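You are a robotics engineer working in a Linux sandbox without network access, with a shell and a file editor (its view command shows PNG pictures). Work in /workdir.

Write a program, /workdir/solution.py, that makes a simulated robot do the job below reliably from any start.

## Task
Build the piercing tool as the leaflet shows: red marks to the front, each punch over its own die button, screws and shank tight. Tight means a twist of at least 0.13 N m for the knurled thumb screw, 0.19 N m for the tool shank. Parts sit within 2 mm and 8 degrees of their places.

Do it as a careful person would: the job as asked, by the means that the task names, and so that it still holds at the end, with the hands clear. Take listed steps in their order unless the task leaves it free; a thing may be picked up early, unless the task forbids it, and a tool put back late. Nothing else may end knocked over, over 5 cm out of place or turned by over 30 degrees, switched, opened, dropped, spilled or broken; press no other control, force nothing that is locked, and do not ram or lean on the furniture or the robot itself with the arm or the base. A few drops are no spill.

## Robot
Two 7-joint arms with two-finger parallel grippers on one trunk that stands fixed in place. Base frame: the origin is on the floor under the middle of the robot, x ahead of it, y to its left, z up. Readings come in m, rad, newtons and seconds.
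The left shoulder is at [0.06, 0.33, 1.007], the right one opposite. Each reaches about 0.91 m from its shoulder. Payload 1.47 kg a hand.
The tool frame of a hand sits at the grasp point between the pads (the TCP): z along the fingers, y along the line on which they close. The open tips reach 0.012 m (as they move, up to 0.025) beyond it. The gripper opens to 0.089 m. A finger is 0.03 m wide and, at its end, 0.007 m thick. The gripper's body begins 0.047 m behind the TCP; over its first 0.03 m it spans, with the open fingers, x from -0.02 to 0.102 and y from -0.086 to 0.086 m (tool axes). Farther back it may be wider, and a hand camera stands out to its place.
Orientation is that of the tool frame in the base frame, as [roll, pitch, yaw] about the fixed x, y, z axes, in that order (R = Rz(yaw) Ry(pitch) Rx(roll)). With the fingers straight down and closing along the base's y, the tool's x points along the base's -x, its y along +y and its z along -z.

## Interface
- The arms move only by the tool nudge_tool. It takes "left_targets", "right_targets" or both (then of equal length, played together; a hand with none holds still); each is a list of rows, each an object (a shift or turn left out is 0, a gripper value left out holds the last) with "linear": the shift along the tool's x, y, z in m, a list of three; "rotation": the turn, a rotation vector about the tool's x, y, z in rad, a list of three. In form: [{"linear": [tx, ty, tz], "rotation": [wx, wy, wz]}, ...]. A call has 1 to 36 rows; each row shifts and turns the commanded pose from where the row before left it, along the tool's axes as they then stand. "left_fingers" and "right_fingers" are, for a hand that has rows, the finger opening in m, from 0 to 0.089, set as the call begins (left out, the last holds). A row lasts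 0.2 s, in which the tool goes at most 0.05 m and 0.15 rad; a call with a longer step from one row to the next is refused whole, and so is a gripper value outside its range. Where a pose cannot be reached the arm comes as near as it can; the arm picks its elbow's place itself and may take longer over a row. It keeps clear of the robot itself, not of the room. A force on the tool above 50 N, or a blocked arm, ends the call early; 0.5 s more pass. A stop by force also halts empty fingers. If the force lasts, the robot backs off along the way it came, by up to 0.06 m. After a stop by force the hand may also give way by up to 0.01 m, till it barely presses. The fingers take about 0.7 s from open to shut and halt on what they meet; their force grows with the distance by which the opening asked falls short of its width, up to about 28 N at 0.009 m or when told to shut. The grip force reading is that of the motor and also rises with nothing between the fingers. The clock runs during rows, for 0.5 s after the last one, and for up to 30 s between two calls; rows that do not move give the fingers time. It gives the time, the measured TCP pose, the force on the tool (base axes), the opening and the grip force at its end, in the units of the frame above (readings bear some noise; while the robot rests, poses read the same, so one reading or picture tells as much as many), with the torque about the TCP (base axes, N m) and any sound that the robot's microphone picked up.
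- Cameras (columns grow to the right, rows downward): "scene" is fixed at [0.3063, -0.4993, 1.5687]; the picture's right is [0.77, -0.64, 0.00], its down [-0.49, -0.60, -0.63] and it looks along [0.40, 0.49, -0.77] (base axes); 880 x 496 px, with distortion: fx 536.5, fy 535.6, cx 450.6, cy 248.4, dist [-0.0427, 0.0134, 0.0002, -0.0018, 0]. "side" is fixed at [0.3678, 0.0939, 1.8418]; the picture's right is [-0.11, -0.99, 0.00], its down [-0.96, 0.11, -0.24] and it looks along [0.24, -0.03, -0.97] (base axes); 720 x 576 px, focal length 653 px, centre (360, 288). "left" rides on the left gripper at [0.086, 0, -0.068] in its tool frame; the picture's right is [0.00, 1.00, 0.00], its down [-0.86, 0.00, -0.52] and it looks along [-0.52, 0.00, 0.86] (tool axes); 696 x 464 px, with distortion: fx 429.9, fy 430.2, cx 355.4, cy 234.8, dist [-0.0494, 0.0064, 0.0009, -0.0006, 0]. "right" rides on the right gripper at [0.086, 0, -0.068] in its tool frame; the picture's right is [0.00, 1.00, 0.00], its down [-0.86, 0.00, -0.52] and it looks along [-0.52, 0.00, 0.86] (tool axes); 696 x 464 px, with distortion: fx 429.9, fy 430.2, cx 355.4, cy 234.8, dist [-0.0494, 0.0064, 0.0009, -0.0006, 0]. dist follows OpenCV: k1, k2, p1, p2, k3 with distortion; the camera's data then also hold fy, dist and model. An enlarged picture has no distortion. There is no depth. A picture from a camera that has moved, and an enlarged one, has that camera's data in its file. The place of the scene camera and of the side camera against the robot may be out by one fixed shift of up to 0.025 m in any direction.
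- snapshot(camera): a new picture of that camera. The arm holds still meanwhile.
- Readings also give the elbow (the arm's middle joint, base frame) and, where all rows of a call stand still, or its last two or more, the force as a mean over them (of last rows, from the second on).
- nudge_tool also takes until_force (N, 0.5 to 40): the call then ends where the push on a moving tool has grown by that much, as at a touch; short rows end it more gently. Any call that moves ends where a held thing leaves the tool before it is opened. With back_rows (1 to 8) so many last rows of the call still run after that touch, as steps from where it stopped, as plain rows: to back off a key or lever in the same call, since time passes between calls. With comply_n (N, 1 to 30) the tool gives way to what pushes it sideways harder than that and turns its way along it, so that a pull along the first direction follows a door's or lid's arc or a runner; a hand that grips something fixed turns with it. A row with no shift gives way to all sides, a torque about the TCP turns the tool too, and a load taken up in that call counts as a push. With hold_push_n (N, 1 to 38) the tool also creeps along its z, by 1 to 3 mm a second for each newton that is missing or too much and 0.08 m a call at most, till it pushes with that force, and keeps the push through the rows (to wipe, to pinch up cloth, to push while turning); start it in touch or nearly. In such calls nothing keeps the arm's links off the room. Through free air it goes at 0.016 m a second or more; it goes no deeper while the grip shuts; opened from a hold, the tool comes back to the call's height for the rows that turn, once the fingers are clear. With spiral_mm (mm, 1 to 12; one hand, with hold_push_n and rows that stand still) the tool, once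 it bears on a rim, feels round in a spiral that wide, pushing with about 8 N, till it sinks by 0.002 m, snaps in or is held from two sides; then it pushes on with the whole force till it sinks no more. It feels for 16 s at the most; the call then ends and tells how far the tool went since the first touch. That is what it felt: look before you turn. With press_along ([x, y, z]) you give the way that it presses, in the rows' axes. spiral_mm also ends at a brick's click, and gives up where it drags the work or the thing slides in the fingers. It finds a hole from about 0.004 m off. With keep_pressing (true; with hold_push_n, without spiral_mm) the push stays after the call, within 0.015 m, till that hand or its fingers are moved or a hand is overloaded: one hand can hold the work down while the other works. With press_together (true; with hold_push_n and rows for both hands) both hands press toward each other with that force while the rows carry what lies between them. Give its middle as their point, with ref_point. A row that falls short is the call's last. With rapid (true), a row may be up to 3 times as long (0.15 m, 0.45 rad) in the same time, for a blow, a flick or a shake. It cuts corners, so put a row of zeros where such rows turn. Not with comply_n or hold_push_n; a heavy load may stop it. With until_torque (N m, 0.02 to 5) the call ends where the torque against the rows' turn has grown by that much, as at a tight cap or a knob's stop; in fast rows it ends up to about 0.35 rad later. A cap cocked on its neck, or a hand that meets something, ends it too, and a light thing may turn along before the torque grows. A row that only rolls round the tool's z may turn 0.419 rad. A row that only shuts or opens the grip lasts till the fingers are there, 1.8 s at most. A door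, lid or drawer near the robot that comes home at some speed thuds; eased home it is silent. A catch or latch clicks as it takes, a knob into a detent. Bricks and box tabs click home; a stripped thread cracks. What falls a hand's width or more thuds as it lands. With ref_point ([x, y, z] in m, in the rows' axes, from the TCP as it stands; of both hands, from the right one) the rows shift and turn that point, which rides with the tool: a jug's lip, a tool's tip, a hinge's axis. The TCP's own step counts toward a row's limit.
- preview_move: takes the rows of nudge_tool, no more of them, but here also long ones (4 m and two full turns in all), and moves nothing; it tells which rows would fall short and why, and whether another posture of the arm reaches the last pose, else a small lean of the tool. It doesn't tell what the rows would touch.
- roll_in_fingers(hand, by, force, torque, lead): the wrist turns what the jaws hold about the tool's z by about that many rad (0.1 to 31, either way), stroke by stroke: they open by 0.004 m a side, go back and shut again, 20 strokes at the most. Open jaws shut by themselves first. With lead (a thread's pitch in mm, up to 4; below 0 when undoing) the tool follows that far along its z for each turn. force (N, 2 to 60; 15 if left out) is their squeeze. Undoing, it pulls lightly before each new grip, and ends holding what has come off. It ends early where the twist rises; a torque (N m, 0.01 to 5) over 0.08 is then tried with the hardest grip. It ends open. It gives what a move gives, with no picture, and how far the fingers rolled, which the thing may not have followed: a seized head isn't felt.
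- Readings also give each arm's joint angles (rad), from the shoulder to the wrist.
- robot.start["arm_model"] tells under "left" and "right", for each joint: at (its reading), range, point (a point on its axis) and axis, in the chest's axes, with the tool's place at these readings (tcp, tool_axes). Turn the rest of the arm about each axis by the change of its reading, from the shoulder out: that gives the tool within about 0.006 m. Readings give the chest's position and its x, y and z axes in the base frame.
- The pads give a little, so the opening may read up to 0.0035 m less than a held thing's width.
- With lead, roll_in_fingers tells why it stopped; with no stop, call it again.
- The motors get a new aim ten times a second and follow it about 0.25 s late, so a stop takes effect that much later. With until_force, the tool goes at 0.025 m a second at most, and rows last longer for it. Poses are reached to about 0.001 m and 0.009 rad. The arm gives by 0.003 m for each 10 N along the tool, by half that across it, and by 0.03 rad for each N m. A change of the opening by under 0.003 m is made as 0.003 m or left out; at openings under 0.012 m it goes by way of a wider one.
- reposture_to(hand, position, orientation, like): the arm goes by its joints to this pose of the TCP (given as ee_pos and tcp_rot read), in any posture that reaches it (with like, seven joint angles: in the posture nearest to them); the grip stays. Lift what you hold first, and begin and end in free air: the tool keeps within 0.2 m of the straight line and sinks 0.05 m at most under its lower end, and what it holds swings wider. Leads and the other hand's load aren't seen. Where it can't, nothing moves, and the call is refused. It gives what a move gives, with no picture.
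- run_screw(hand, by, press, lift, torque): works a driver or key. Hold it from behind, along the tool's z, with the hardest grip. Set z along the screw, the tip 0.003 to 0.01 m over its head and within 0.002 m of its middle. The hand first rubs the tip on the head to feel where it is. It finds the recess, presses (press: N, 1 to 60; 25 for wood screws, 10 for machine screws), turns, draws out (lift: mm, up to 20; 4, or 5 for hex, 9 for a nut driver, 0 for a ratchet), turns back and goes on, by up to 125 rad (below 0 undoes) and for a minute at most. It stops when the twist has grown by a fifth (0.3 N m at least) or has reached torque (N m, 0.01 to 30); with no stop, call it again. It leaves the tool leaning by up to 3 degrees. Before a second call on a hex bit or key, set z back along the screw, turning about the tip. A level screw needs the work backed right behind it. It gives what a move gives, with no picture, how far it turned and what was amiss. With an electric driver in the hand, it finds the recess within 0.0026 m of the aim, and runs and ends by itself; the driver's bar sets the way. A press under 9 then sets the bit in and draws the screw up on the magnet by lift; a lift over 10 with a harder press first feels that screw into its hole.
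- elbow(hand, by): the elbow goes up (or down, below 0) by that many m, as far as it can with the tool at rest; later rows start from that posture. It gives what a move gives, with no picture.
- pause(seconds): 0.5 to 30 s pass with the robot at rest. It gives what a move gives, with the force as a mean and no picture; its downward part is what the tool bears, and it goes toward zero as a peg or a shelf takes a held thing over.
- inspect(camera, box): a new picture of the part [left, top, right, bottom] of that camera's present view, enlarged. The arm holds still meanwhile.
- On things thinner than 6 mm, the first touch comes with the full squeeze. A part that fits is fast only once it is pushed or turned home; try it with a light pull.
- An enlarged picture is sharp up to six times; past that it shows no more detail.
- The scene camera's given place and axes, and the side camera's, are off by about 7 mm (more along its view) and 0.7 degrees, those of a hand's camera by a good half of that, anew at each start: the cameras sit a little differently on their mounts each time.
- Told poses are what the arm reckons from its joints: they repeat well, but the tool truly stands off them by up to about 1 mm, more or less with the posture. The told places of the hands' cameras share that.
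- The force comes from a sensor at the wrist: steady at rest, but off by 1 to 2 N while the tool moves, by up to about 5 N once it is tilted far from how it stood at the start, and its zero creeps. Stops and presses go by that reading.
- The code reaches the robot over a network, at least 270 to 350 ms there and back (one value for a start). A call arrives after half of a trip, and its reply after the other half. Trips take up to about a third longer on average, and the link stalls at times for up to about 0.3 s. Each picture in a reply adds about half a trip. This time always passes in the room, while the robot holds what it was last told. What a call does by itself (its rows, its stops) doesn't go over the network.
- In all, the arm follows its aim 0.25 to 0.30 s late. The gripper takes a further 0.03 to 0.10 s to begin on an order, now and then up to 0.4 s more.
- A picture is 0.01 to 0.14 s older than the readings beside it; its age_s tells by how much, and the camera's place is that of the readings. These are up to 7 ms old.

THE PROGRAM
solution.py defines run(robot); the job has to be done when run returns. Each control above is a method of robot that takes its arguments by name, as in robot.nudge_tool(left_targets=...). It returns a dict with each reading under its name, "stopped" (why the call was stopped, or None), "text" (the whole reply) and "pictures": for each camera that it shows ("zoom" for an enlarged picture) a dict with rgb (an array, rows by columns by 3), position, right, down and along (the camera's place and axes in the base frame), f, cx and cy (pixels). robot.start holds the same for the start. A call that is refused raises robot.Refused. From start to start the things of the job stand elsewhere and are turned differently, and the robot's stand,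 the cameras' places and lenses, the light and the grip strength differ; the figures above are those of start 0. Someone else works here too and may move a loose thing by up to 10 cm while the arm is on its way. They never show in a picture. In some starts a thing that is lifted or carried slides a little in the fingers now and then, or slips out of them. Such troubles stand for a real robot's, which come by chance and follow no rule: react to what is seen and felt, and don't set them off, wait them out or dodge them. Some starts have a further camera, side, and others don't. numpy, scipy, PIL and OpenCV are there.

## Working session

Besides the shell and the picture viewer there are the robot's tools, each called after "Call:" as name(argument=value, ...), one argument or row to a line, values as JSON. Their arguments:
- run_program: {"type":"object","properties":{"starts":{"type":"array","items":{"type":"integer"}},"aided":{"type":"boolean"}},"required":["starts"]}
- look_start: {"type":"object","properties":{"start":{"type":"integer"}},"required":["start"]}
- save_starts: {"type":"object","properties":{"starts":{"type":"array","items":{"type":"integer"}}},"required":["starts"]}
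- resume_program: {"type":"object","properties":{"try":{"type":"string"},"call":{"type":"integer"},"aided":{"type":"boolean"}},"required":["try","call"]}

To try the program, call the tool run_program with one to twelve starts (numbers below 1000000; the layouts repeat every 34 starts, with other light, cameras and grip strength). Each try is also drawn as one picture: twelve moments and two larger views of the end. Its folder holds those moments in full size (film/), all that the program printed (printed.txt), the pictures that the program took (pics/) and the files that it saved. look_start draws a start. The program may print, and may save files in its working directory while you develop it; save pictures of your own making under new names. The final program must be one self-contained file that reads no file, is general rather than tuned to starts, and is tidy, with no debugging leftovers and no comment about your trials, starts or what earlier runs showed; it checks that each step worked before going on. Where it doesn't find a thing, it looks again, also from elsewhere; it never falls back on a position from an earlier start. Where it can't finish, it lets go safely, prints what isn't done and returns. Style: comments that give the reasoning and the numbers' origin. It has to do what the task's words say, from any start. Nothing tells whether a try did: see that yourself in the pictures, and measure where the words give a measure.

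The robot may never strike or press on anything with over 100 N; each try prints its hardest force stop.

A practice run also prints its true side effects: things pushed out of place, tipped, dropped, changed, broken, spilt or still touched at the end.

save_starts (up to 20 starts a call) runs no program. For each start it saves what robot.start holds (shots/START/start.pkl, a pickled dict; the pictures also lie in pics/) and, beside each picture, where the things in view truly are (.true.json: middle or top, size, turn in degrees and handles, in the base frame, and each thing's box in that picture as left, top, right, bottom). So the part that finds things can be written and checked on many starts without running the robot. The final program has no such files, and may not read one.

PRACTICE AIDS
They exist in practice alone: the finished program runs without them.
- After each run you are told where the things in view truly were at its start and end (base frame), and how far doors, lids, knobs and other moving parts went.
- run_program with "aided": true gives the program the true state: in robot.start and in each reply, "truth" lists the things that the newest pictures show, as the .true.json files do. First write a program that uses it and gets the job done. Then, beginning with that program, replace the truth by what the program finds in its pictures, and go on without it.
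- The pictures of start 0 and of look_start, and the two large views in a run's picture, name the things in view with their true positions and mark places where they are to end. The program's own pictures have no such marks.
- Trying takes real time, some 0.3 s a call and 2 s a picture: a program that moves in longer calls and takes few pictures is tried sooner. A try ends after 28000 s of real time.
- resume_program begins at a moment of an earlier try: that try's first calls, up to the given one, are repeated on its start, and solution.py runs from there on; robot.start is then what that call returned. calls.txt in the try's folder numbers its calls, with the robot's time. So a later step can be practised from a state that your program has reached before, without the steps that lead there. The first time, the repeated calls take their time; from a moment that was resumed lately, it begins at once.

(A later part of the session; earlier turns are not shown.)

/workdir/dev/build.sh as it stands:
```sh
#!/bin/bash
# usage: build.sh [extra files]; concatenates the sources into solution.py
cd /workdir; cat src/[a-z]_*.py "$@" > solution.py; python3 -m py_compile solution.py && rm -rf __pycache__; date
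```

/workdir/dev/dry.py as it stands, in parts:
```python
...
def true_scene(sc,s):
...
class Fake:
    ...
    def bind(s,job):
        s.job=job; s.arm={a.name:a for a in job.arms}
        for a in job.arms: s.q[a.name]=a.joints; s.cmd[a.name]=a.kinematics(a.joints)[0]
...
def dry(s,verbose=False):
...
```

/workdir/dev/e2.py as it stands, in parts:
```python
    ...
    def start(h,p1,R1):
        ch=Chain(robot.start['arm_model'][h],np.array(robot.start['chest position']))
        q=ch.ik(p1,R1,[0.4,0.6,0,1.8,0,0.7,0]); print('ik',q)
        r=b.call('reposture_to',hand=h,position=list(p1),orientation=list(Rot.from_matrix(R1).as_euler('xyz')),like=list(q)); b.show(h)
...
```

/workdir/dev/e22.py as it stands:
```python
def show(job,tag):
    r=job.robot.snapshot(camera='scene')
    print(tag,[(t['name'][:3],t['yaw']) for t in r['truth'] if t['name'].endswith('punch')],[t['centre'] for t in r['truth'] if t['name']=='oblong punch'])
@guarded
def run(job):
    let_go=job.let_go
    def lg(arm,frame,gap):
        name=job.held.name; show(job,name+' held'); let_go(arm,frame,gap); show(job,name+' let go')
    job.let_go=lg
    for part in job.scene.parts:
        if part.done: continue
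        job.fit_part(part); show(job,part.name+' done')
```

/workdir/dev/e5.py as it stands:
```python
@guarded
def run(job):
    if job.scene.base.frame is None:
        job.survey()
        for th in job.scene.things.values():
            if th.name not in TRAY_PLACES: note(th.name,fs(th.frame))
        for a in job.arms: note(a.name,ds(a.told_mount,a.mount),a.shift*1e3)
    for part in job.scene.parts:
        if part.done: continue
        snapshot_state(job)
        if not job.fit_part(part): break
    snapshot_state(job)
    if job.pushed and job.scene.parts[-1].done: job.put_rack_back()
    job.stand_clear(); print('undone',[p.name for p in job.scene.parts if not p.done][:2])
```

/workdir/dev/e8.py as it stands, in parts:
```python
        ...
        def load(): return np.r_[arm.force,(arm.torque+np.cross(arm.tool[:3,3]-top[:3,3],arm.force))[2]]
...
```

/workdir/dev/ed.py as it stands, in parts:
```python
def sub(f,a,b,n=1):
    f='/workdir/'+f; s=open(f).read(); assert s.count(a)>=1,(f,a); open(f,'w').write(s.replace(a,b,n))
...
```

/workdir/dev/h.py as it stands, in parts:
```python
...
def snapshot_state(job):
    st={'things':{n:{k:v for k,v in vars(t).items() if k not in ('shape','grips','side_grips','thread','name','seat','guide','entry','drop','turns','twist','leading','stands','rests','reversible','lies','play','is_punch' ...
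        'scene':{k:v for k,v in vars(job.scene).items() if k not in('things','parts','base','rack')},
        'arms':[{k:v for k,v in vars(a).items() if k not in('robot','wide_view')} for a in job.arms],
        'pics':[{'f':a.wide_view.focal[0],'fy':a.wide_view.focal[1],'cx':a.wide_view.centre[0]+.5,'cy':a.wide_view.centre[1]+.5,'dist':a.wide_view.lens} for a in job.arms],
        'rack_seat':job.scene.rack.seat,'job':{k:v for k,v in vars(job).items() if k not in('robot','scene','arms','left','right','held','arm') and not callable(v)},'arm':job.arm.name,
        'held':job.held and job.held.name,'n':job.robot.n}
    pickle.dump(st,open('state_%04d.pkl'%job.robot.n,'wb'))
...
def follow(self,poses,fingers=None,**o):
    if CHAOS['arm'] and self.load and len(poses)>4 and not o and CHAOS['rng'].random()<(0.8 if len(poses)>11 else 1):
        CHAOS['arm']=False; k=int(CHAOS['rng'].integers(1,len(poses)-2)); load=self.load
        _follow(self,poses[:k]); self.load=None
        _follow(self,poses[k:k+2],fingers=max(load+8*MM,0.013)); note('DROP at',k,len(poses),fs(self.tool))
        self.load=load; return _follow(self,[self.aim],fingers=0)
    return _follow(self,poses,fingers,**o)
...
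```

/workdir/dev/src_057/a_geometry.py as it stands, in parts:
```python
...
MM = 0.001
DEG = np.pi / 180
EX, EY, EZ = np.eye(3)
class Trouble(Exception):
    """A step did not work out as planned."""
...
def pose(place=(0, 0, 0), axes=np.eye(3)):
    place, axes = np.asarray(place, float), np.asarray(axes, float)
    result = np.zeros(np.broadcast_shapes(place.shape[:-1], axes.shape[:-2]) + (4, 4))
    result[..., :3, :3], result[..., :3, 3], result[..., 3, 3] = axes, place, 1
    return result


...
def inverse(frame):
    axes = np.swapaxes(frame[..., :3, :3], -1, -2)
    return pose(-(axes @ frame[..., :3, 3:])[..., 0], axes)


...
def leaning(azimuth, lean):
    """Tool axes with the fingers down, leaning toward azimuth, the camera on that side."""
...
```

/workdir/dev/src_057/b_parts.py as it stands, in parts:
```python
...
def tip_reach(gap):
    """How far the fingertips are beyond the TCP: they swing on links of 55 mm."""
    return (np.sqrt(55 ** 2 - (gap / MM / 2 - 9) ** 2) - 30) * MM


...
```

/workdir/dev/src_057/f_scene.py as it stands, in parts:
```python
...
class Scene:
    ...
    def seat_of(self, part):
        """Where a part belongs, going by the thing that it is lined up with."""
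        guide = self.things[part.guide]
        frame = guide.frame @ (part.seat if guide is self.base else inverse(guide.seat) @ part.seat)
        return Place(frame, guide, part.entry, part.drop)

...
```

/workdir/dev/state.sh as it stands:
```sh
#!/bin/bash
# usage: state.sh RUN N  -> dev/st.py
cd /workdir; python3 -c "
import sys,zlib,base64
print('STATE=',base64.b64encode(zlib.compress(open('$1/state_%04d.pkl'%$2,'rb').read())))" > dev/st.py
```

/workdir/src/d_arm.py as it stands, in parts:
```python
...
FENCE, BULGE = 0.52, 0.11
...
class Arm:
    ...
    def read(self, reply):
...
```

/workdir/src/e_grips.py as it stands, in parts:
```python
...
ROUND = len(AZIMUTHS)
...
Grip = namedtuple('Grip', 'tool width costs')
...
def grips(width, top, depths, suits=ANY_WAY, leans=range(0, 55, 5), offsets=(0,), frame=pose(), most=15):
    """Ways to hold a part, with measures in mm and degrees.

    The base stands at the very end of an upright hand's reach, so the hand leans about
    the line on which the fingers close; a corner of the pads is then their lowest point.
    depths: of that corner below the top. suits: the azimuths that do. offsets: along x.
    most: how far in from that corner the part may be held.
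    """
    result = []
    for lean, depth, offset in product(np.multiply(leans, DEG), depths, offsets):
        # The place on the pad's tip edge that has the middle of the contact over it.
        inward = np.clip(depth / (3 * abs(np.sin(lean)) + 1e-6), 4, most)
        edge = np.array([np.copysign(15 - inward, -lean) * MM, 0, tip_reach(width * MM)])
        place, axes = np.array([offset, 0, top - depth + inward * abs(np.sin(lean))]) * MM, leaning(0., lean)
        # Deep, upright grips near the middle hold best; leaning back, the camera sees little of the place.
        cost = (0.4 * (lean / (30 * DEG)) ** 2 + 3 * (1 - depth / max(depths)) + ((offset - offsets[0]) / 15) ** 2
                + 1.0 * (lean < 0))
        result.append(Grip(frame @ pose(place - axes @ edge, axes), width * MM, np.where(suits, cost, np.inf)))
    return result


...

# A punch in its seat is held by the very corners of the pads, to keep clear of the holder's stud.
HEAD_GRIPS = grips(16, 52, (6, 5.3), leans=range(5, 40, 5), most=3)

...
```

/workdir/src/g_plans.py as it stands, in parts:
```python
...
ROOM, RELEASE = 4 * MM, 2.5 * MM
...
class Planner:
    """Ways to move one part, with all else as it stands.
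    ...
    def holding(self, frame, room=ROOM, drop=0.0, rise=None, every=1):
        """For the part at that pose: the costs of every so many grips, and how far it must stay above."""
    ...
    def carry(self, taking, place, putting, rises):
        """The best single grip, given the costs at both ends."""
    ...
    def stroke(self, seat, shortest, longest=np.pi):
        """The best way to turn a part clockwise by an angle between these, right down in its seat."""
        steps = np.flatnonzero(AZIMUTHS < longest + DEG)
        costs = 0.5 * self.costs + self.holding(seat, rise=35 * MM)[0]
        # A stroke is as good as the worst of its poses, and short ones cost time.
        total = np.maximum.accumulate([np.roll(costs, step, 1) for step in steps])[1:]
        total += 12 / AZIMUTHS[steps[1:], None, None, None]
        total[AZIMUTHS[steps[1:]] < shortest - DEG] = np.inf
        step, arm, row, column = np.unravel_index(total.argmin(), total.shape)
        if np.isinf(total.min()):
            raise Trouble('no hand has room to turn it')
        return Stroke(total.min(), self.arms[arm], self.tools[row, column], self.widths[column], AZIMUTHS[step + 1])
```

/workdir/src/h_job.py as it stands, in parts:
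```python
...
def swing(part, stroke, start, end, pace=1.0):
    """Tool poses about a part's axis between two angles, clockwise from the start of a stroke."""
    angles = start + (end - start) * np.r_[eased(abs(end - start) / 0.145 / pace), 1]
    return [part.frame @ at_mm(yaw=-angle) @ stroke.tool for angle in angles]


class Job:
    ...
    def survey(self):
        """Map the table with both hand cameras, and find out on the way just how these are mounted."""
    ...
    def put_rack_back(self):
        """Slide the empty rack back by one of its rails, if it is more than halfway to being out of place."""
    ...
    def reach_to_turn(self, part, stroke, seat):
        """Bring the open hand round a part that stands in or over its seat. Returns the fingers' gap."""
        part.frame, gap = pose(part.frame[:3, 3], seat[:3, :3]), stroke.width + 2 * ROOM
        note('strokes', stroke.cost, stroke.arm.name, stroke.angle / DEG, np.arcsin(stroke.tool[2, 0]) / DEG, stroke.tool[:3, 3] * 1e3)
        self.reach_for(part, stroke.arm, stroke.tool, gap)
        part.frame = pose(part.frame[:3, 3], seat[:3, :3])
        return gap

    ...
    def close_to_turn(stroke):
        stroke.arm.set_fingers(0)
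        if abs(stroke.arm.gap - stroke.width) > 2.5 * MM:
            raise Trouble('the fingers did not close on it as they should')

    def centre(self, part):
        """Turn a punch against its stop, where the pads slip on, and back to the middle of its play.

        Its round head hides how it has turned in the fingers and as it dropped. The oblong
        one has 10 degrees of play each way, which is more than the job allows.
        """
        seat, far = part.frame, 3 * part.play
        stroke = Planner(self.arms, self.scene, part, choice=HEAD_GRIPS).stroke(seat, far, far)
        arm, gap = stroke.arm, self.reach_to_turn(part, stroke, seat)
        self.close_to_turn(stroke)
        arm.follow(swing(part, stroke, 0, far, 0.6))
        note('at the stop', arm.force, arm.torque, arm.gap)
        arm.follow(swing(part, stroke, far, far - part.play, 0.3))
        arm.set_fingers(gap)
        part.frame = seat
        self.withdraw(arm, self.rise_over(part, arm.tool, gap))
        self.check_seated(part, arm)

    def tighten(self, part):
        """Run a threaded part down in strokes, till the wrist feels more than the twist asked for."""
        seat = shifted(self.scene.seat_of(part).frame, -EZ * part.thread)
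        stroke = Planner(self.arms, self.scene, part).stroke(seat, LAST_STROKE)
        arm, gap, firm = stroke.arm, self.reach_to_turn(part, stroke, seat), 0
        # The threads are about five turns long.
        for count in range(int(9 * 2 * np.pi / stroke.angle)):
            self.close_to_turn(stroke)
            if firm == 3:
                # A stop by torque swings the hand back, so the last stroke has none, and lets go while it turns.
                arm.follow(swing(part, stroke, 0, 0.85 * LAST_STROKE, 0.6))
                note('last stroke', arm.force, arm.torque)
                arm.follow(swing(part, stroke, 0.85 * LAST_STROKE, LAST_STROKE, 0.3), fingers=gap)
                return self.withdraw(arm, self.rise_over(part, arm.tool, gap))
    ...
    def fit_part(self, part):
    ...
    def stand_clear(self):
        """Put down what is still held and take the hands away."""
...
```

```bash
cd /workdir; cat > dev/m87.py <<'EOF'
"""Grips on the seated oblong punch's head: by the place of the axis on the pads."""
import sys; sys.argv=['x']
exec(open('/workdir/dev/dry.py').read().split("FIND='find'")[0])
for s in (9,0,4,2):
    r=Fake(pickle.load(open(f'/workdir/shots/{s}/start.pkl','rb'))); job=Job(r); r.bind(job); sc=job.scene; true_scene(sc,s)
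    for a in job.arms: a.fence=sc.base.frame[1,3]+FENCE
    for p in sc.parts:
        p.frame=sc.seat_of(p).frame
        if p.name=='oblong punch': break
    keys=[];G=[]
    for l,d,x in product(range(0,45,5),(6,5.3,4.5),(-14,-13,-12,-10,10,12,13,14)):
        # axis meets the tip edge at tool x, d below the top
        axes=leaning(0.,l*DEG); edge=np.array([x*MM,0,tip_reach(0.016)]); low=(x+15)*np.sin(l*DEG)
        G.append(Grip(pose(np.array([0,0,52-d+low])*MM-axes@edge,axes),0.016,np.zeros(ROUND))); keys.append((l,d,x))
    pl=Planner(job.arms,sc,p,choice=G)
    print('layout',s,sc.base.frame[1,3])
    for room in (ROOM,RELEASE):
      c,_=pl.holding(p.frame,room,rise=0.035); out=[]
      for j,(l,d,o) in enumerate(keys):
        t=pl.tools[0,j]; x,_,z=carry(inverse(t),np.outer(np.arange(44,51.3,0.2),EZ)*MM).T; con=np.sum((abs(x)<15*MM)&(z<tip_reach(0.016)))*0.2
        for a in (0,1):
            w=np.max([np.roll(c[a,:,j],k) for k in range(4)],0)
            if np.isfinite(w).any() and con>=2.4: out.append((w.min()-con/2,'  %s l%d d%.1f x%d contact %.1f cost %.1f az %d'%(job.arms[a].name[0],l,d,o,con,w.min(),w.argmin()*10)))
      print(' room',room,len(out)); print('\n'.join(o[1] for o in sorted(out)[:7]))
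EOF
OMP_NUM_THREADS=1 python3 dev/m87.py; grep -n "STATIONS\|def punch\|HOLDER =" -A3 src/b_parts.py | head -70
```

```text
layout 9 -0.020000000000000004
 room 0.004 41
  r l5 d6.0 x14 contact 2.8 cost 0.6 az 160
  r l5 d6.0 x12 contact 3.0 cost 1.5 az 170
  r l5 d6.0 x13 contact 2.8 cost 1.4 az 170
  r l5 d6.0 x10 contact 3.2 cost 2.2 az 170
  l l20 d4.5 x-14 contact 3.4 cost 2.3 az 40
  r l0 d6.0 x14 contact 5.4 cost 3.6 az 160
  r l5 d5.3 x10 contact 2.4 cost 2.2 az 170
 room 0.0025 41
  r l5 d6.0 x14 contact 2.8 cost 0.6 az 160
  r l5 d6.0 x12 contact 3.0 cost 1.5 az 170
  r l5 d6.0 x13 contact 2.8 cost 1.4 az 170
  r l5 d6.0 x10 contact 3.2 cost 2.2 az 170
  l l20 d4.5 x-13 contact 3.2 cost 2.2 az 40
  l l20 d4.5 x-14 contact 3.4 cost 2.3 az 40
  r l0 d6.0 x14 contact 5.4 cost 3.6 az 160
layout 0 0.03
 room 0.004 52
  l l15 d5.3 x-14 contact 4.4 cost 1.2 az 40
  l l15 d4.5 x-14 contact 3.6 cost 1.2 az 40
  l l15 d6.0 x-14 contact 5.0 cost 2.0 az 40
  l l20 d6.0 x-14 contact 5.0 cost 2.0 az 30
  l l20 d4.5 x-14 contact 3.4 cost 1.3 az 30
  l l20 d5.3 x-14 contact 4.2 cost 2.0 az 30
  l l15 d5.3 x-13 contact 4.0 cost 2.0 az 40
 room 0.0025 52
  l l15 d6.0 x-14 contact 5.0 cost 2.0 az 40
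  l l20 d6.0 x-14 contact 5.0 cost 2.0 az 30
  l l20 d4.5 x-14 contact 3.4 cost 1.3 az 30
  l l15 d5.3 x-14 contact 4.4 cost 2.0 az 40
  l l20 d5.3 x-14 contact 4.2 cost 2.0 az 30
  l l15 d5.3 x-13 contact 4.0 cost 2.0 az 40
  l l15 d5.3 x-12 contact 3.8 cost 2.0 az 40
layout 4 0.13
 room 0.004 90
  l l10 d6.0 x-14 contact 5.2 cost 0.3 az 30
  l l5 d6.0 x-13 contact 5.2 cost 0.5 az 30
  l l5 d6.0 x-14 contact 5.2 cost 0.5 az 40
  l l10 d6.0 x-13 contact 5.0 cost 0.5 az 30
  l l5 d6.0 x-12 contact 5.0 cost 0.5 az 30
  l l10 d5.3 x-14 contact 4.4 cost 0.3 az 30
  l l15 d6.0 x-14 contact 5.0 cost 0.6 az 20
 room 0.0025 90
  l l10 d6.0 x-14 contact 5.2 cost 0.3 az 30
  l l5 d6.0 x-13 contact 5.2 cost 0.5 az 30
  l l5 d6.0 x-14 contact 5.2 cost 0.5 az 40
  l l10 d6.0 x-13 contact 5.0 cost 0.5 az 30
  l l5 d6.0 x-12 contact 5.0 cost 0.5 az 30
  l l10 d5.3 x-14 contact 4.4 cost 0.3 az 30
  l l15 d6.0 x-14 contact 5.0 cost 0.6 az 20
layout 2 0.03
 room 0.004 52
  l l15 d5.3 x-14 contact 4.4 cost 1.2 az 40
  l l15 d4.5 x-14 contact 3.6 cost 1.2 az 40
  l l15 d6.0 x-14 contact 5.0 cost 2.0 az 40
  l l20 d6.0 x-14 contact 5.0 cost 2.0 az 30
  l l20 d4.5 x-14 contact 3.4 cost 1.3 az 30
  l l20 d5.3 x-14 contact 4.2 cost 2.0 az 30
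  l l15 d5.3 x-13 contact 4.0 cost 2.0 az 40
 room 0.0025 52
  l l15 d6.0 x-14 contact 5.0 cost 2.0 az 40
  l l20 d6.0 x-14 contact 5.0 cost 2.0 az 30
  l l20 d4.5 x-14 contact 3.4 cost 1.3 az 30
  l l15 d5.3 x-14 contact 4.4 cost 2.0 az 40
  l l20 d5.3 x-14 contact 4.2 cost 2.0 az 30
  l l15 d5.3 x-13 contact 4.0 cost 2.0 az 40
  l l15 d5.3 x-12 contact 3.8 cost 2.0 az 40
104:STATIONS = {'round': -43, 'square': -20, 'oblong': 20, 'triangular': 43}
105-DOWEL_HOLES = [(-31, -19), (49, 19)]
106-SCREW_HOLES = [(-31, 19), (31, -19)]
107-PILLARS = [-78, 78]
--
137:PACKING = plate(116, 56, 6, 2, fixing_holes(8.8, 7.1) + [circle(13.5, x) for x in STATIONS.values()])
138:DIE = plate(116, 56, 13, 2, fixing_holes() + [flatted(18.7, 7.3, x) for x in STATIONS.values()])
139:STRIPPER = plate(116, 56, 12, 2, fixing_holes() + [profile(k, 0.75, x) for k, x in STATIONS.items()],
140-                 hue=WARM)
141:HOLDER = plate(190, 46, 12, 6,
142:               [circle(14.5, x) for x in PILLARS] + [profile(k, 0.3, x) for k, x in STATIONS.items()],
143-               solids=[post(10, (12, 34))], loops=[(circle(9), 34)])
144-BACKING = plate(190, 36, 8, 6, [circle(15.3, x) for x in PILLARS] + [circle(11.4)], marked=False)
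145-RACK = stand(116, 336, 39, 326)
--
159:COLOURS = dict(zip(STATIONS, (GREY, WARM, BLUE, BLACK)))
160-# A button's lower end is stepped.
161-BUTTONS = {kind: Shape([post(17.4, (1.5, 13), y=0.3), post(14, (0, 13))],
162-                       [(flatted(17.8, 6.9), 13), (profile(kind, 0.5), 13),
--
174:    **{f'{kind} die button': (x, -110, 0) for kind, x in zip(STATIONS, COLUMNS)},
175:    **{f'{kind} punch': (x, -50, -18) for kind, x in zip(STATIONS, COLUMNS)},
176-    'left dowel pin': (-75, 5, -18), 'right dowel pin': (-25, 5, -18),
177-    'left thumb screw': (25, 5, -18), 'right thumb screw': (75, 5, -18),
178-    'left die spring': (-75, 65, 0), 'right die spring': (-17, 65, 0), 'tool shank': (40, 65, 0)}
```

```bash
cd /workdir; python3 - <<'EOF'
exec(open('dev/ed.py').read())
sub('src/e_grips.py',"""# A punch in its seat is held by the very corners of the pads, to keep clear of the holder's stud.
HEAD_GRIPS = grips(16, 52, (6, 5.3), leans=range(5, 40, 5), most=3)""",
"""# A punch in its seat is held by one or the other corner of the pads, to keep clear of the holder's stud.
HEAD_GRIPS = (grips(16, 52, (6, 5.3), leans=range(5, 25, 5), most=2)
              + grips(16, 52, [6], leans=(0, 5), offsets=[26], most=2))""")
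sub('src/e_grips.py',"inward = np.clip(depth / (3 * abs(np.sin(lean)) + 1e-6), 4, most)","inward = min(max(depth / (3 * abs(np.sin(lean)) + 1e-6), 4), most)")
sub('src/g_plans.py',"""        if np.isinf(total.min()):
            raise Trouble('no hand has room to turn it')
        return Stroke""","""        return Stroke""")
sub('src/h_job.py',"""        arm, gap = stroke.arm, self.reach_to_turn(part, stroke, seat)
        self.close_to_turn(stroke)
        arm.follow(swing(part, stroke, 0, far, 0.6))""","""        if np.isinf(stroke.cost):
            return print(f'{part.name}: no hand has room to centre it, so it stays as it was put in')
        arm, gap = stroke.arm, self.reach_to_turn(part, stroke, seat)
        self.close_to_turn(stroke)
        arm.follow(swing(part, stroke, 0, far, 0.6))""")
sub('src/h_job.py',"""        arm, gap, firm = stroke.arm, self.reach_to_turn(part, stroke, seat), 0
""","""        if np.isinf(stroke.cost):
            raise Trouble('no hand has room to turn it')
        arm, gap, firm = stroke.arm, self.reach_to_turn(part, stroke, seat), 0
""")
EOF
dev/build.sh dev/h.py dev/e5.py; dev/dryall.sh >/dev/null; cat /tmp/dryA.txt /tmp/dryB.txt | grep -E "done|FAILED|centre|TROUBLE|Error|Traceback" | cut -c1-110
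```

```text
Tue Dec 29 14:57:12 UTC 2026
0 done t 1069 {'x': 2, 'reposture': 3, 'nudge': 403, 'elbow': 11} ymax [-0.13 -0.15] [] cpu 19
    centre 2.2 left az40 l15
2 done t 1041 {'x': 2, 'reposture': 3, 'nudge': 392, 'elbow': 9} ymax [-0.12 -0.13] [] cpu 19
    centre 2.2 left az40 l15
4 done t 991 {'x': 2, 'reposture': 3, 'nudge': 359, 'elbow': 11} ymax [-0.16 -0.27] [] cpu 12
    centre 0.5 left az30 l5
6 done t 1000 {'x': 2, 'reposture': 2, 'nudge': 375, 'elbow': 13} ymax [-0.11 -0.17] [] cpu 17
    centre 2.2 left az40 l15
8 done t 1143 {'x': 2, 'reposture': 4, 'nudge': 406, 'elbow': 16} ymax [-0.24 -0.2 ] [] cpu 21
    centre 0.5 left az40 l5
10 done t 1096 {'x': 2, 'reposture': 4, 'nudge': 390, 'elbow': 18} ymax [-0.19 -0.14] [] cpu 20
    centre 0.6 left az40 l10
12 done t 988 {'x': 2, 'reposture': 3, 'nudge': 377, 'elbow': 6} ymax [-0.12 -0.14] [] cpu 17
    centre 2.2 left az40 l15
14 done t 991 {'x': 2, 'reposture': 2, 'nudge': 373, 'elbow': 14} ymax [-0.12 -0.13] [] cpu 16
    centre 2.2 left az40 l15
16 done t 1009 {'x': 2, 'reposture': 3, 'nudge': 377, 'elbow': 9} ymax [-0.15 -0.16] [] cpu 16
    centre 2.2 left az40 l15
1 done t 1011 {'x': 2, 'reposture': 2, 'nudge': 381, 'elbow': 10} ymax [-0.15 -0.16] [] cpu 15
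    centre 2.2 left az40 l15
3 done t 985 {'x': 2, 'reposture': 3, 'nudge': 373, 'elbow': 11} ymax [-0.12 -0.12] [] cpu 14
    centre 2.2 left az40 l15
5 done t 984 {'x': 2, 'reposture': 3, 'nudge': 377, 'elbow': 5} ymax [-0.11 -0.14] [] cpu 16
    centre 2.2 left az40 l15
7 done t 998 {'x': 2, 'reposture': 2, 'nudge': 377, 'elbow': 9} ymax [-0.11 -0.17] [] cpu 16
    centre 2.2 left az40 l15
9 done t 1072 {'x': 2, 'reposture': 3, 'nudge': 409, 'elbow': 15} ymax [-0.13 -0.16] [] cpu 22
    centre 5.7 right az-90 l0
11 done t 1075 {'x': 2, 'reposture': 2, 'nudge': 401, 'elbow': 17} ymax [-0.17 -0.15] [] cpu 23
    centre 2.2 left az40 l15
13 done t 1032 {'x': 2, 'reposture': 3, 'nudge': 370, 'elbow': 15} ymax [-0.22 -0.2 ] [] cpu 14
    centre 0.5 left az40 l5
15 done t 1024 {'x': 2, 'reposture': 3, 'nudge': 387, 'elbow': 15} ymax [-0.15 -0.16] [] cpu 17
    centre 5.7 right az-90 l0
```

```bash
cd /workdir; cat > /tmp/t.py <<'EOF'
exec(open('/workdir/dev/common.py').read())
for g in HEAD_GRIPS:
    t=g.tool; x,_,z=carry(inverse(t),np.outer(np.arange(44,51.3,0.2),EZ)*MM).T; con=np.sum((abs(x)<15*MM)&(z<tip_reach(0.016)))*0.2
    print(np.round(np.arcsin(t[2,0])/DEG), x[[0,-1]]*1e3, con, g.costs[0])
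EOF
python3 /tmp/t.py; grep -n "def leaning" -A10 src/a_geometry.py
```

```text
5.0 [-13.19  -12.562] 5.2 0.011111111111111113
5.0 [-13.251 -12.623] 4.4 0.3611111111111112
10.0 [-13.408 -12.157] 5.0 0.04444444444444445
10.0 [-13.529 -12.279] 4.2 0.39444444444444454
15.0 [-13.652 -11.788] 4.800000000000001 0.1
15.0 [-13.833 -11.969] 4.0 0.45000000000000007
20.0 [-13.918 -11.455] 4.6000000000000005 0.1777777777777778
20.0 [-14.157 -11.695] 4.0 0.5277777777777779
0.0 [-39. -39.] 0.0 0.0
5.0 [-39.091 -38.463] 0.0 0.011111111111111113
114:def leaning(azimuth, lean):
115-    """Tool axes with the fingers down, leaning toward azimuth, the camera on that side."""
116-    azimuth, lean = np.broadcast_arrays(azimuth, lean)
117-    out = np.stack([np.cos(azimuth), np.sin(azimuth), 0 * azimuth], -1)
118-    cos, sin = np.cos(lean)[..., None], np.sin(lean)[..., None]
119-    x, z = cos * out + sin * EZ, sin * out - cos * EZ
120-    return np.stack([x, np.cross(z, x), z], -1)
121-
122-
123-class Solid:
124-    """A box, or a cylinder about its z, for clearances and lines of sight."""
```

```bash
cd /workdir; sed -i 's/offsets=\[26\], most=2/offsets=[-26], most=2/' src/e_grips.py; dev/build.sh dev/h.py dev/e5.py; python3 /tmp/t.py | tail -2; OMP_NUM_THREADS=1 python3 dev/dry.py 9 15 0 4 | grep -E "done|FAILED|centre|TROUBLE|Error|Traceback" | cut -c1-110
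```

```text
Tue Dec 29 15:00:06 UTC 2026
0.0 [13. 13.] 5.4 0.0
5.0 [12.712 13.339] 2.8000000000000003 0.011111111111111113
9 done t 1070 {'x': 2, 'reposture': 3, 'nudge': 409, 'elbow': 15} ymax [-0.13 -0.16] [] cpu 20
    centre 0.6 right az160 l5
15 done t 1022 {'x': 2, 'reposture': 3, 'nudge': 387, 'elbow': 15} ymax [-0.15 -0.16] [] cpu 16
    centre 0.6 right az160 l5
0 done t 1069 {'x': 2, 'reposture': 3, 'nudge': 403, 'elbow': 11} ymax [-0.13 -0.15] [] cpu 19
    centre 2.2 left az40 l15
4 done t 991 {'x': 2, 'reposture': 3, 'nudge': 359, 'elbow': 11} ymax [-0.16 -0.27] [] cpu 12
    centre 0.5 left az30 l5
```

```bash
cd /workdir; cp -r src dev/src_058; dev/state.sh runs/057_start37 749 >/dev/null; dev/build.sh dev/st.py dev/h.py dev/e22.py
```

```text
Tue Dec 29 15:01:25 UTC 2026
```

Call:
resume_program(
  try="057_start37",
  call=749,
  aided=true,
)

```text
start 37: the program ran to its end; ended at 2121 s after 208 calls; force stops 0; side effects: none; picture: runs/059_start37/film.png
truly, at the start (base frame, m): packing plate middle [0.551, 0.335, 0.761], turned -86.0 degrees; die plate middle [0.637, 0.34, 0.764], turned -86.0 degrees; stripper plate middle [0.784, 0.365, 0.764], turned 118.0 degrees; punch holder middle [0.771, 0.212, 0.757], turned 15.0 degrees; backing plate middle [0.572, 0.155, 0.762], turned -124.0 degrees; round die button middle [0.566, -0.137, 0.77], turned -96.0 degrees; round punch middle [0.625, -0.144, 0.772], turned -96.0 degrees; square die button middle [0.561, -0.187, 0.77], turned -96.0 degrees; square punch middle [0.619, -0.193, 0.772], turned -96.0 degrees; oblong die button middle [0.555, -0.237, 0.77], turned -96.0 degrees; oblong punch middle [0.614, -0.243, 0.772], turned -96.0 degrees; triangular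 die button middle [0.55, -0.286, 0.77], turned -96.0 degrees; triangular punch middle [0.609, -0.293, 0.772], turned -96.0 degrees; dowel pin middle [0.679, -0.15, 0.769], turned -96.0 degrees; die spring middle [0.739, -0.156, 0.792], turned -96.0 degrees; dowel pin middle [0.674, -0.199, 0.769], turned -96.0 degrees
truly, at the end (base frame, m): packing plate middle [0.711, 0.03, 0.765], turned -90.0 degrees; die plate middle [0.712, 0.03, 0.774], turned -90.0 degrees; stripper plate middle [0.711, 0.03, 0.787], turned -90.0 degrees; punch holder middle [0.711, 0.03, 0.835], turned -90.0 degrees; backing plate middle [0.711, 0.03, 0.842], turned -90.0 degrees; oblong punch middle [0.711, 0.01, 0.812], turned -89.0 degrees; triangular punch middle [0.712, -0.013, 0.812], turned -90.0 degrees; dowel pin middle [0.73, -0.019, 0.774], turned -124.0 degrees; die spring middle [0.711, -0.049, 0.79], turned -92.0 degrees; knurled thumb screw middle [0.73, 0.061, 0.782], turned -104.0 degrees; knurled thumb screw middle [0.692, -0.001, 0.782], turned -103.0 degrees; tool shank middle [0.711, 0.03, 0.867], turned -112.0 degrees; small plate rest middle [0.572, 0.155, 0.749], turned -124.0 degrees; punch stand middle [0.666, -0.224, 0.752], turned -96.0 degrees; piercing tool leaflet middle [1.032, 0.038, 0.873], turned -82.0 degrees; plate rest middle [0.681, 0.343, 0.749], turned -86.0 degrees
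oblong punch held [('rou', -88.0), ('squ', -88.0), ('obl', -90.0), ('tri', -96.0)] [[0.712, 0.011, 0.82]]
oblong punch let go [('rou', -88.0), ('squ', -88.0), ('obl', -90.0), ('tri', -96.0)] [[0.712, 0.011, 0.812]]
oblong punch done [('rou', -88.0), ('squ', -88.0), ('obl', -90.0), ('tri', -96.0)] [[0.712, 0.011, 0.812]]
triangular punch held [('rou', -88.0), ('squ', -88.0), ('obl', -90.0), ('tri', -91.0)] [[0.712, 0.011, 0.812]]
triangular punch let go [('rou', -88.0), ('squ', -88.0), ('obl', -90.0), ('tri', -89.0)] [[0.712, 0.011, 0.812]]
triangular punch done [('rou', -88.0), ('squ', -88.0), ('obl', -90.0), ('tri', -89.0)] [[0.712, 0.011, 0.812]]
backing plate: it slipped out of the fingers
backing plate held [('squ', -88.0), ('obl', -90.0), ('tri', -89.0)] [[0.712, 0.011, 0.812]]
backing plate let go [('squ', -88.0), ('obl', -90.0), ('tri', -89.0)] [[0.712, 0.011, 0.812]]
backing plate done [('obl', -90.0), ('tri', -89.0)] [[0.712, 0.011, 0.812]]
tool shank held [('obl', -89.0), ('tri', -89.0)] [[0.712, 0.01, 0.812]]
tool shank let go [('obl', -89.0), ('tri', -89.0)] [[0.712, 0.01, 0.812]]
tool shank done [('obl', -89.0), ('tri', -90.0)] [[0.711, 0.01, 0.812]]
```

```bash
cd /workdir; R=$(ls -d runs/059* | head -1); echo $R; cat $R/printed.txt | cut -c1-220 | head -30; grep -E "TROUBLE|strokes|at the stop|placed|last stroke|Traceback" $R/log.txt | cut -c1-200
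```

```text
runs/059_start37
oblong punch held [('rou', -88.0), ('squ', -88.0), ('obl', -90.0), ('tri', -96.0)] [[0.712, 0.011, 0.82]]
oblong punch let go [('rou', -88.0), ('squ', -88.0), ('obl', -90.0), ('tri', -96.0)] [[0.712, 0.011, 0.812]]
oblong punch done [('rou', -88.0), ('squ', -88.0), ('obl', -90.0), ('tri', -96.0)] [[0.712, 0.011, 0.812]]
triangular punch held [('rou', -88.0), ('squ', -88.0), ('obl', -90.0), ('tri', -91.0)] [[0.712, 0.011, 0.812]]
triangular punch let go [('rou', -88.0), ('squ', -88.0), ('obl', -90.0), ('tri', -89.0)] [[0.712, 0.011, 0.812]]
triangular punch done [('rou', -88.0), ('squ', -88.0), ('obl', -90.0), ('tri', -89.0)] [[0.712, 0.011, 0.812]]
backing plate: it slipped out of the fingers
backing plate held [('squ', -88.0), ('obl', -90.0), ('tri', -89.0)] [[0.712, 0.011, 0.812]]
backing plate let go [('squ', -88.0), ('obl', -90.0), ('tri', -89.0)] [[0.712, 0.011, 0.812]]
backing plate done [('obl', -90.0), ('tri', -89.0)] [[0.712, 0.011, 0.812]]
tool shank held [('obl', -89.0), ('tri', -89.0)] [[0.712, 0.01, 0.812]]
tool shank let go [('obl', -89.0), ('tri', -89.0)] [[0.712, 0.01, 0.812]]
tool shank done [('obl', -89.0), ('tri', -90.0)] [[0.711, 0.01, 0.812]]
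774 placed [-0.35  0.29 -0.55] [-0.05 -0.06  0.  ] 0.81 [np.float64(0.77), np.float64(0.53), np.float64(0.54), np.float64(0.53), np.float64(0.5)]
774 strokes 25.147635034217753 left 29.999999999999996 14.999999999999998 [ 4.66  3.91 74.72]
783 at the stop [-1.8 -1.7  0.1] [-0.09  0.01  0.05] 0.016
787 placed [-0.44  0.14  0.28] [-0.01 -0.07  0.  ] 0.86 [np.float64(0.73), np.float64(0.68), np.float64(0.22), np.float64(0.23), np.float64(0.11)]
812 placed [ 0.56 -0.26 -0.3 ] [ 0.04  0.1  -0.  ] 0.83 [np.float64(0.7), np.float64(0.57), np.float64(0.45), np.float64(0.32), np.float64(0.21)]
822 TROUBLE backing plate it slipped out of the fingers
855 placed [ 0.19  0.43 -1.16] [-0.   -0.06 -0.03] 0.84 [np.float64(0.78), np.float64(0.69), np.float64(0.33), np.float64(0.33), np.float64(0.48)]
877 placed [ 0.14 -0.34 -0.37] [-0.05 -0.09 -0.01] 0.8 [np.float64(0.71), np.float64(0.56)]
877 strokes 5.699873718561787 left 130.0 25.0 [ 6.76 -8.06 40.9 ]
897 placed [-0.75 -0.81 -1.91] [-0.05 -0.11  0.  ] 0.86 [np.float64(0.76)]
911 placed [-0.69 -1.   -1.6 ] [-0.05 -0.1   0.  ] 0.87 [np.float64(0.78)]
925 placed [-1.09 -0.62 -1.6 ] [-0.06 -0.13  0.01] 0.87 [np.float64(0.78)]
939 placed [-0.43 -0.52 -1.04] [-0.07 -0.08  0.  ] 0.86 [np.float64(0.79)]
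945 placed [-0.06 -0.55 -0.89] [-0.05 -0.05  0.01] 0.87 [np.float64(0.81)]
951 placed [-0.26 -0.37 -0.94] [-0.07 -0.05  0.01] 0.86 [np.float64(0.78)]
954 last stroke [0.6 1.3 0. ] [-0.07  0.04  0.14]
```

```bash
cd /workdir; cat > dev/e23.py <<'EOF'
def show(job,tag):
    r=job.robot.snapshot(camera='scene')
    print(tag,[(t['name'][:3],t['yaw']) for t in r['truth'] if t['name'].endswith('punch')],[(t['name'][:3],t['yaw']) for t in r['truth'] if t['name'].endswith('button')])
@guarded
def run(job):
    centre=job.centre
    def c2(part):
        show(job,'before centre'); centre(part); show(job,'after centre')
    job.centre=c2
    job.survey()
    for part in job.scene.parts:
        snapshot_state(job)
        if not job.fit_part(part): break
        if part.name in('triangular die button','triangular punch'): show(job,part.name)
    snapshot_state(job)
    if job.pushed and job.scene.parts[-1].done: job.put_rack_back()
    job.stand_clear(); print('undone',[p.name for p in job.scene.parts if not p.done][:2])
EOF
dev/build.sh dev/h.py dev/e23.py
```

```text
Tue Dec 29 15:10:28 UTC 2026
```

Call:
run_program(
  starts=[77,72],
  aided=true,
)

```text
start 77: the program ran to its end; ended at 1978 s after 932 calls; force stops 0; side effects: none; picture: runs/060_start77/film.png
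truly, at the start (base frame, m): packing plate middle [0.663, 0.326, 0.761], turned -96.0 degrees; die plate middle [0.749, 0.317, 0.764], turned -96.0 degrees; stripper plate middle [0.818, 0.277, 0.763], turned -95.0 degrees; punch holder middle [0.741, 0.125, 0.762], turned 180.0 degrees; backing plate middle [0.562, 0.032, 0.762], turned -88.0 degrees; round die button middle [0.588, -0.182, 0.77], turned -95.0 degrees; round punch middle [0.647, -0.187, 0.772], turned -95.0 degrees; square die button middle [0.584, -0.232, 0.77], turned -95.0 degrees; square punch middle [0.643, -0.237, 0.772], turned -95.0 degrees; oblong die button middle [0.58, -0.282, 0.77], turned -95.0 degrees; oblong punch middle [0.639, -0.287, 0.772], turned -95.0 degrees; triangular die button middle [0.576, -0.332, 0.77], turned -95.0 degrees; triangular punch middle [0.635, -0.337, 0.772], turned -95.0 degrees; dowel pin middle [0.702, -0.192, 0.769], turned -95.0 degrees; die spring middle [0.762, -0.197, 0.792], turned -95.0 degrees; dowel pin middle [0.698, -0.242, 0.769], turned -95.0 degrees
truly, at the end (base frame, m): packing plate middle [0.711, -0.02, 0.765], turned -90.0 degrees; die plate middle [0.711, -0.02, 0.774], turned -90.0 degrees; stripper plate middle [0.711, -0.02, 0.787], turned -90.0 degrees; punch holder middle [0.711, -0.02, 0.835], turned -90.0 degrees; backing plate middle [0.711, -0.02, 0.842], turned -90.0 degrees; round die button middle [0.713, 0.023, 0.774], turned -92.0 degrees; round punch middle [0.711, 0.023, 0.812], turned -88.0 degrees; square die button middle [0.713, 0.0, 0.774], turned -90.0 degrees; square punch middle [0.711, 0.0, 0.812], turned -90.0 degrees; oblong die button middle [0.712, -0.04, 0.774], turned -89.0 degrees; oblong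 punch middle [0.711, -0.04, 0.812], turned -90.0 degrees; triangular die button middle [0.712, -0.062, 0.774], turned -90.0 degrees; triangular punch middle [0.711, -0.063, 0.812], turned -89.0 degrees; dowel pin middle [0.692, 0.011, 0.774], turned -90.0 degrees; die spring middle [0.712, 0.058, 0.79], turned -88.0 degrees; dowel pin middle [0.73, -0.069, 0.774], turned -89.0 degrees
triangular die button [('rou', -95.0), ('squ', -95.0), ('obl', -95.0), ('tri', -95.0)] [('rou', -92.0), ('squ', -90.0), ('obl', -89.0), ('tri', -90.0)]
before centre [('rou', -85.0), ('squ', -90.0), ('obl', -91.0), ('tri', -95.0)] [('rou', -92.0), ('squ', -90.0), ('obl', -89.0), ('tri', -90.0)]
after centre [('rou', -85.0), ('squ', -90.0), ('obl', -90.0), ('tri', -95.0)] [('rou', -92.0), ('squ', -90.0), ('obl', -89.0), ('tri', -90.0)]
triangular punch [('rou', -85.0), ('squ', -90.0), ('obl', -90.0), ('tri', -89.0)] [('rou', -92.0), ('squ', -90.0), ('obl', -89.0), ('tri', -90.0)]
undone []

start 72: the program ran to its end; ended at 1725 s after 815 calls; force stops 0; side effects: none; picture: runs/060_start72/film.png
truly, at the start (base frame, m): packing plate middle [0.557, 0.35, 0.761], turned -90.0 degrees; die plate middle [0.643, 0.35, 0.764], turned -90.0 degrees; stripper plate middle [0.729, 0.349, 0.764], turned -90.0 degrees; punch holder middle [0.825, 0.323, 0.775], turned 75.0 degrees; backing plate middle [0.553, 0.135, 0.762], turned -94.0 degrees; round die button middle [0.592, -0.022, 0.77], turned -104.0 degrees; round punch middle [0.65, -0.036, 0.772], turned -104.0 degrees; square die button middle [0.581, -0.071, 0.77], turned -104.0 degrees; square punch middle [0.638, -0.085, 0.772], turned -104.0 degrees; oblong die button middle [0.569, -0.119,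 0.77], turned -104.0 degrees; oblong punch middle [0.626, -0.133, 0.772], turned -104.0 degrees; triangular die button middle [0.557, -0.168, 0.77], turned -104.0 degrees; triangular punch middle [0.614, -0.182, 0.772], turned -104.0 degrees; dowel pin middle [0.703, -0.049, 0.769], turned -104.0 degrees; die spring middle [0.762, -0.063, 0.792], turned -104.0 degrees; dowel pin middle [0.691, -0.098, 0.769], turned -104.0 degrees
truly, at the end (base frame, m): packing plate middle [0.711, 0.13, 0.765], turned -90.0 degrees; die plate middle [0.712, 0.13, 0.774], turned -90.0 degrees; stripper plate middle [0.712, 0.13, 0.787], turned -90.0 degrees; punch holder middle [0.711, 0.13, 0.835], turned -90.0 degrees; backing plate middle [0.711, 0.13, 0.842], turned -90.0 degrees; round die button middle [0.713, 0.173, 0.774], turned -88.0 degrees; round punch middle [0.712, 0.173, 0.812], turned -72.0 degrees; square die button middle [0.712, 0.15, 0.774], turned -90.0 degrees; square punch middle [0.711, 0.15, 0.812], turned -90.0 degrees; oblong die button middle [0.712, 0.11, 0.774], turned -90.0 degrees; oblong punch middle [0.711, 0.11, 0.812], turned -90.0 degrees; triangular die button middle [0.712, 0.087, 0.774], turned -90.0 degrees; triangular punch middle [0.711, 0.087, 0.812], turned -92.0 degrees; dowel pin middle [0.692, 0.161, 0.774], turned -90.0 degrees; die spring middle [0.712, 0.208, 0.79], turned -108.0 degrees; dowel pin middle [0.73, 0.081, 0.774], turned -145.0 degrees
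triangular die button [('rou', -104.0), ('squ', -104.0), ('obl', -104.0), ('tri', -104.0)] [('rou', -88.0), ('squ', -90.0), ('obl', -90.0), ('tri', -90.0)]
left thumb screw: it slipped out of the fingers
left thumb screw: it has moved in the fingers
left thumb screw: it has moved in the fingers
before centre [('rou', -90.0), ('squ', -89.0), ('obl', -90.0), ('tri', -104.0)] [('rou', -88.0), ('squ', -90.0), ('obl', -90.0), ('tri', -90.0)]
after centre [('rou', -71.0), ('squ', -90.0), ('obl', -90.0), ('tri', -104.0)] [('rou', -88.0), ('squ', -90.0), ('obl', -90.0), ('tri', -90.0)]
triangular punch [('rou', -71.0), ('squ', -90.0), ('obl', -90.0), ('tri', -92.0)] [('rou', -88.0), ('squ', -90.0), ('obl', -90.0), ('tri', -90.0)]
undone []
```

```bash
cd /workdir; for R in runs/060*; do echo $R; grep -E "TROUBLE|PUSH|FETCH|found|no route|Traceback|across|mapped|slid|END|strokes|at the stop|last stroke" $R/log.txt | cut -c1-170; done
```

```text
runs/060_start72
263 TROUBLE left thumb screw it slipped out of the fingers
276 found 0.81 [ 679.7 -145.5  744.2] yaw -103.74 tilt 0.00
295 across [-0.31  3.04  0.51] [2.87 0.   0.  ] 0.66 28
305 across [  0.59 -14.33   3.52] [-16.6    0.11  -0.02] 0.51 2
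305 TROUBLE left thumb screw it has moved in the fingers
314 across [-1.46 -9.35  2.01] [-11.2    0.07  -0.01] 0.64 22
314 TROUBLE left thumb screw it has moved in the fingers
327 across [-0.8  -0.14  0.87] [-0.57  0.01 -0.  ] 0.73 20
331 strokes 7.965498740793901 left 130.0 0.0 [ 0.    0.   64.99]
418 last stroke [-0.1 -1.1 -1.3] [ 0.01 -0.15  0.13]
441 strokes 6.732308162749832 left 130.0 10.0 [ 0.75 -4.27 67.22]
528 last stroke [-2.1  0.4  0.6] [ 0.09 -0.13  0.1 ]
668 strokes 23.44212303087813 left 29.999999999999996 5.0 [ 8.25  6.92 72.2 ]
677 at the stop [-0.6 -1.6  0.4] [ 0.1  -0.06  0.05] 0.0161
743 strokes 5.0120342361713615 left 150.0 10.0 [ 3.74 -2.16 39.12]
812 last stroke [-0.3 -0.2  0.3] [ 0.13 -0.05  0.15]
815 END
runs/060_start77
276 stripper plate PUSH 17.8 l az95 l35 at [ 43  71 -11] w0 d0.0 spare 29 109 tw -11 -12 to [785 284 759] y-55
293 mapped [-2.71  0.54 -0.  ] [0.   0.   0.41] [798.3 288.3 753.5] yaw -145.96 tilt 9.89 [741.5 120.  743.9] yaw 179.73 tilt 13.52 [562.1  31.2 756.7] yaw -87.93 tilt 2.
302 found 0.8 [798.2 289.8 754.6] yaw -145.87 tilt 9.85
317 no route [ 0.98  0.28 -0.68  2.29 -0.04  0.35  0.63] [ 420.  330. 1040.] yaw 0.00 tilt 165.00
367 strokes 12.395429267538159 right 70.0 29.999999999999996 [ 6.43 -0.   69.14]
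515 last stroke [-3.2  1.7  0. ] [-0.12  0.07  0.14]
536 strokes 7.486023102966761 left 110.0 29.999999999999996 [ 2.2  -6.05 69.14]
637 last stroke [-0.2  0.8  0.6] [-0.16  0.    0.08]
764 strokes 23.56748313982304 right 29.999999999999996 4.999999999999998 [14.31 -5.21 72.2 ]
772 at the stop [ 1.5  1.1 -0.3] [-0.19  0.05  0.08] 0.0161
842 strokes 5.78775258986509 right 130.0 29.999999999999996 [12.44 -0.   41.05]
918 last stroke [0.2 1.2 0.1] [-0.19  0.01  0.16]
929 mapped [-0.51  0.64 -0.  ] [ 0.   -0.    0.01]
929 no route [ 0.87  0.11 -0.33  1.93 -0.39  0.67  0.8 ] [ 420.  330. 1040.] yaw 0.00 tilt 165.00
932 END
```

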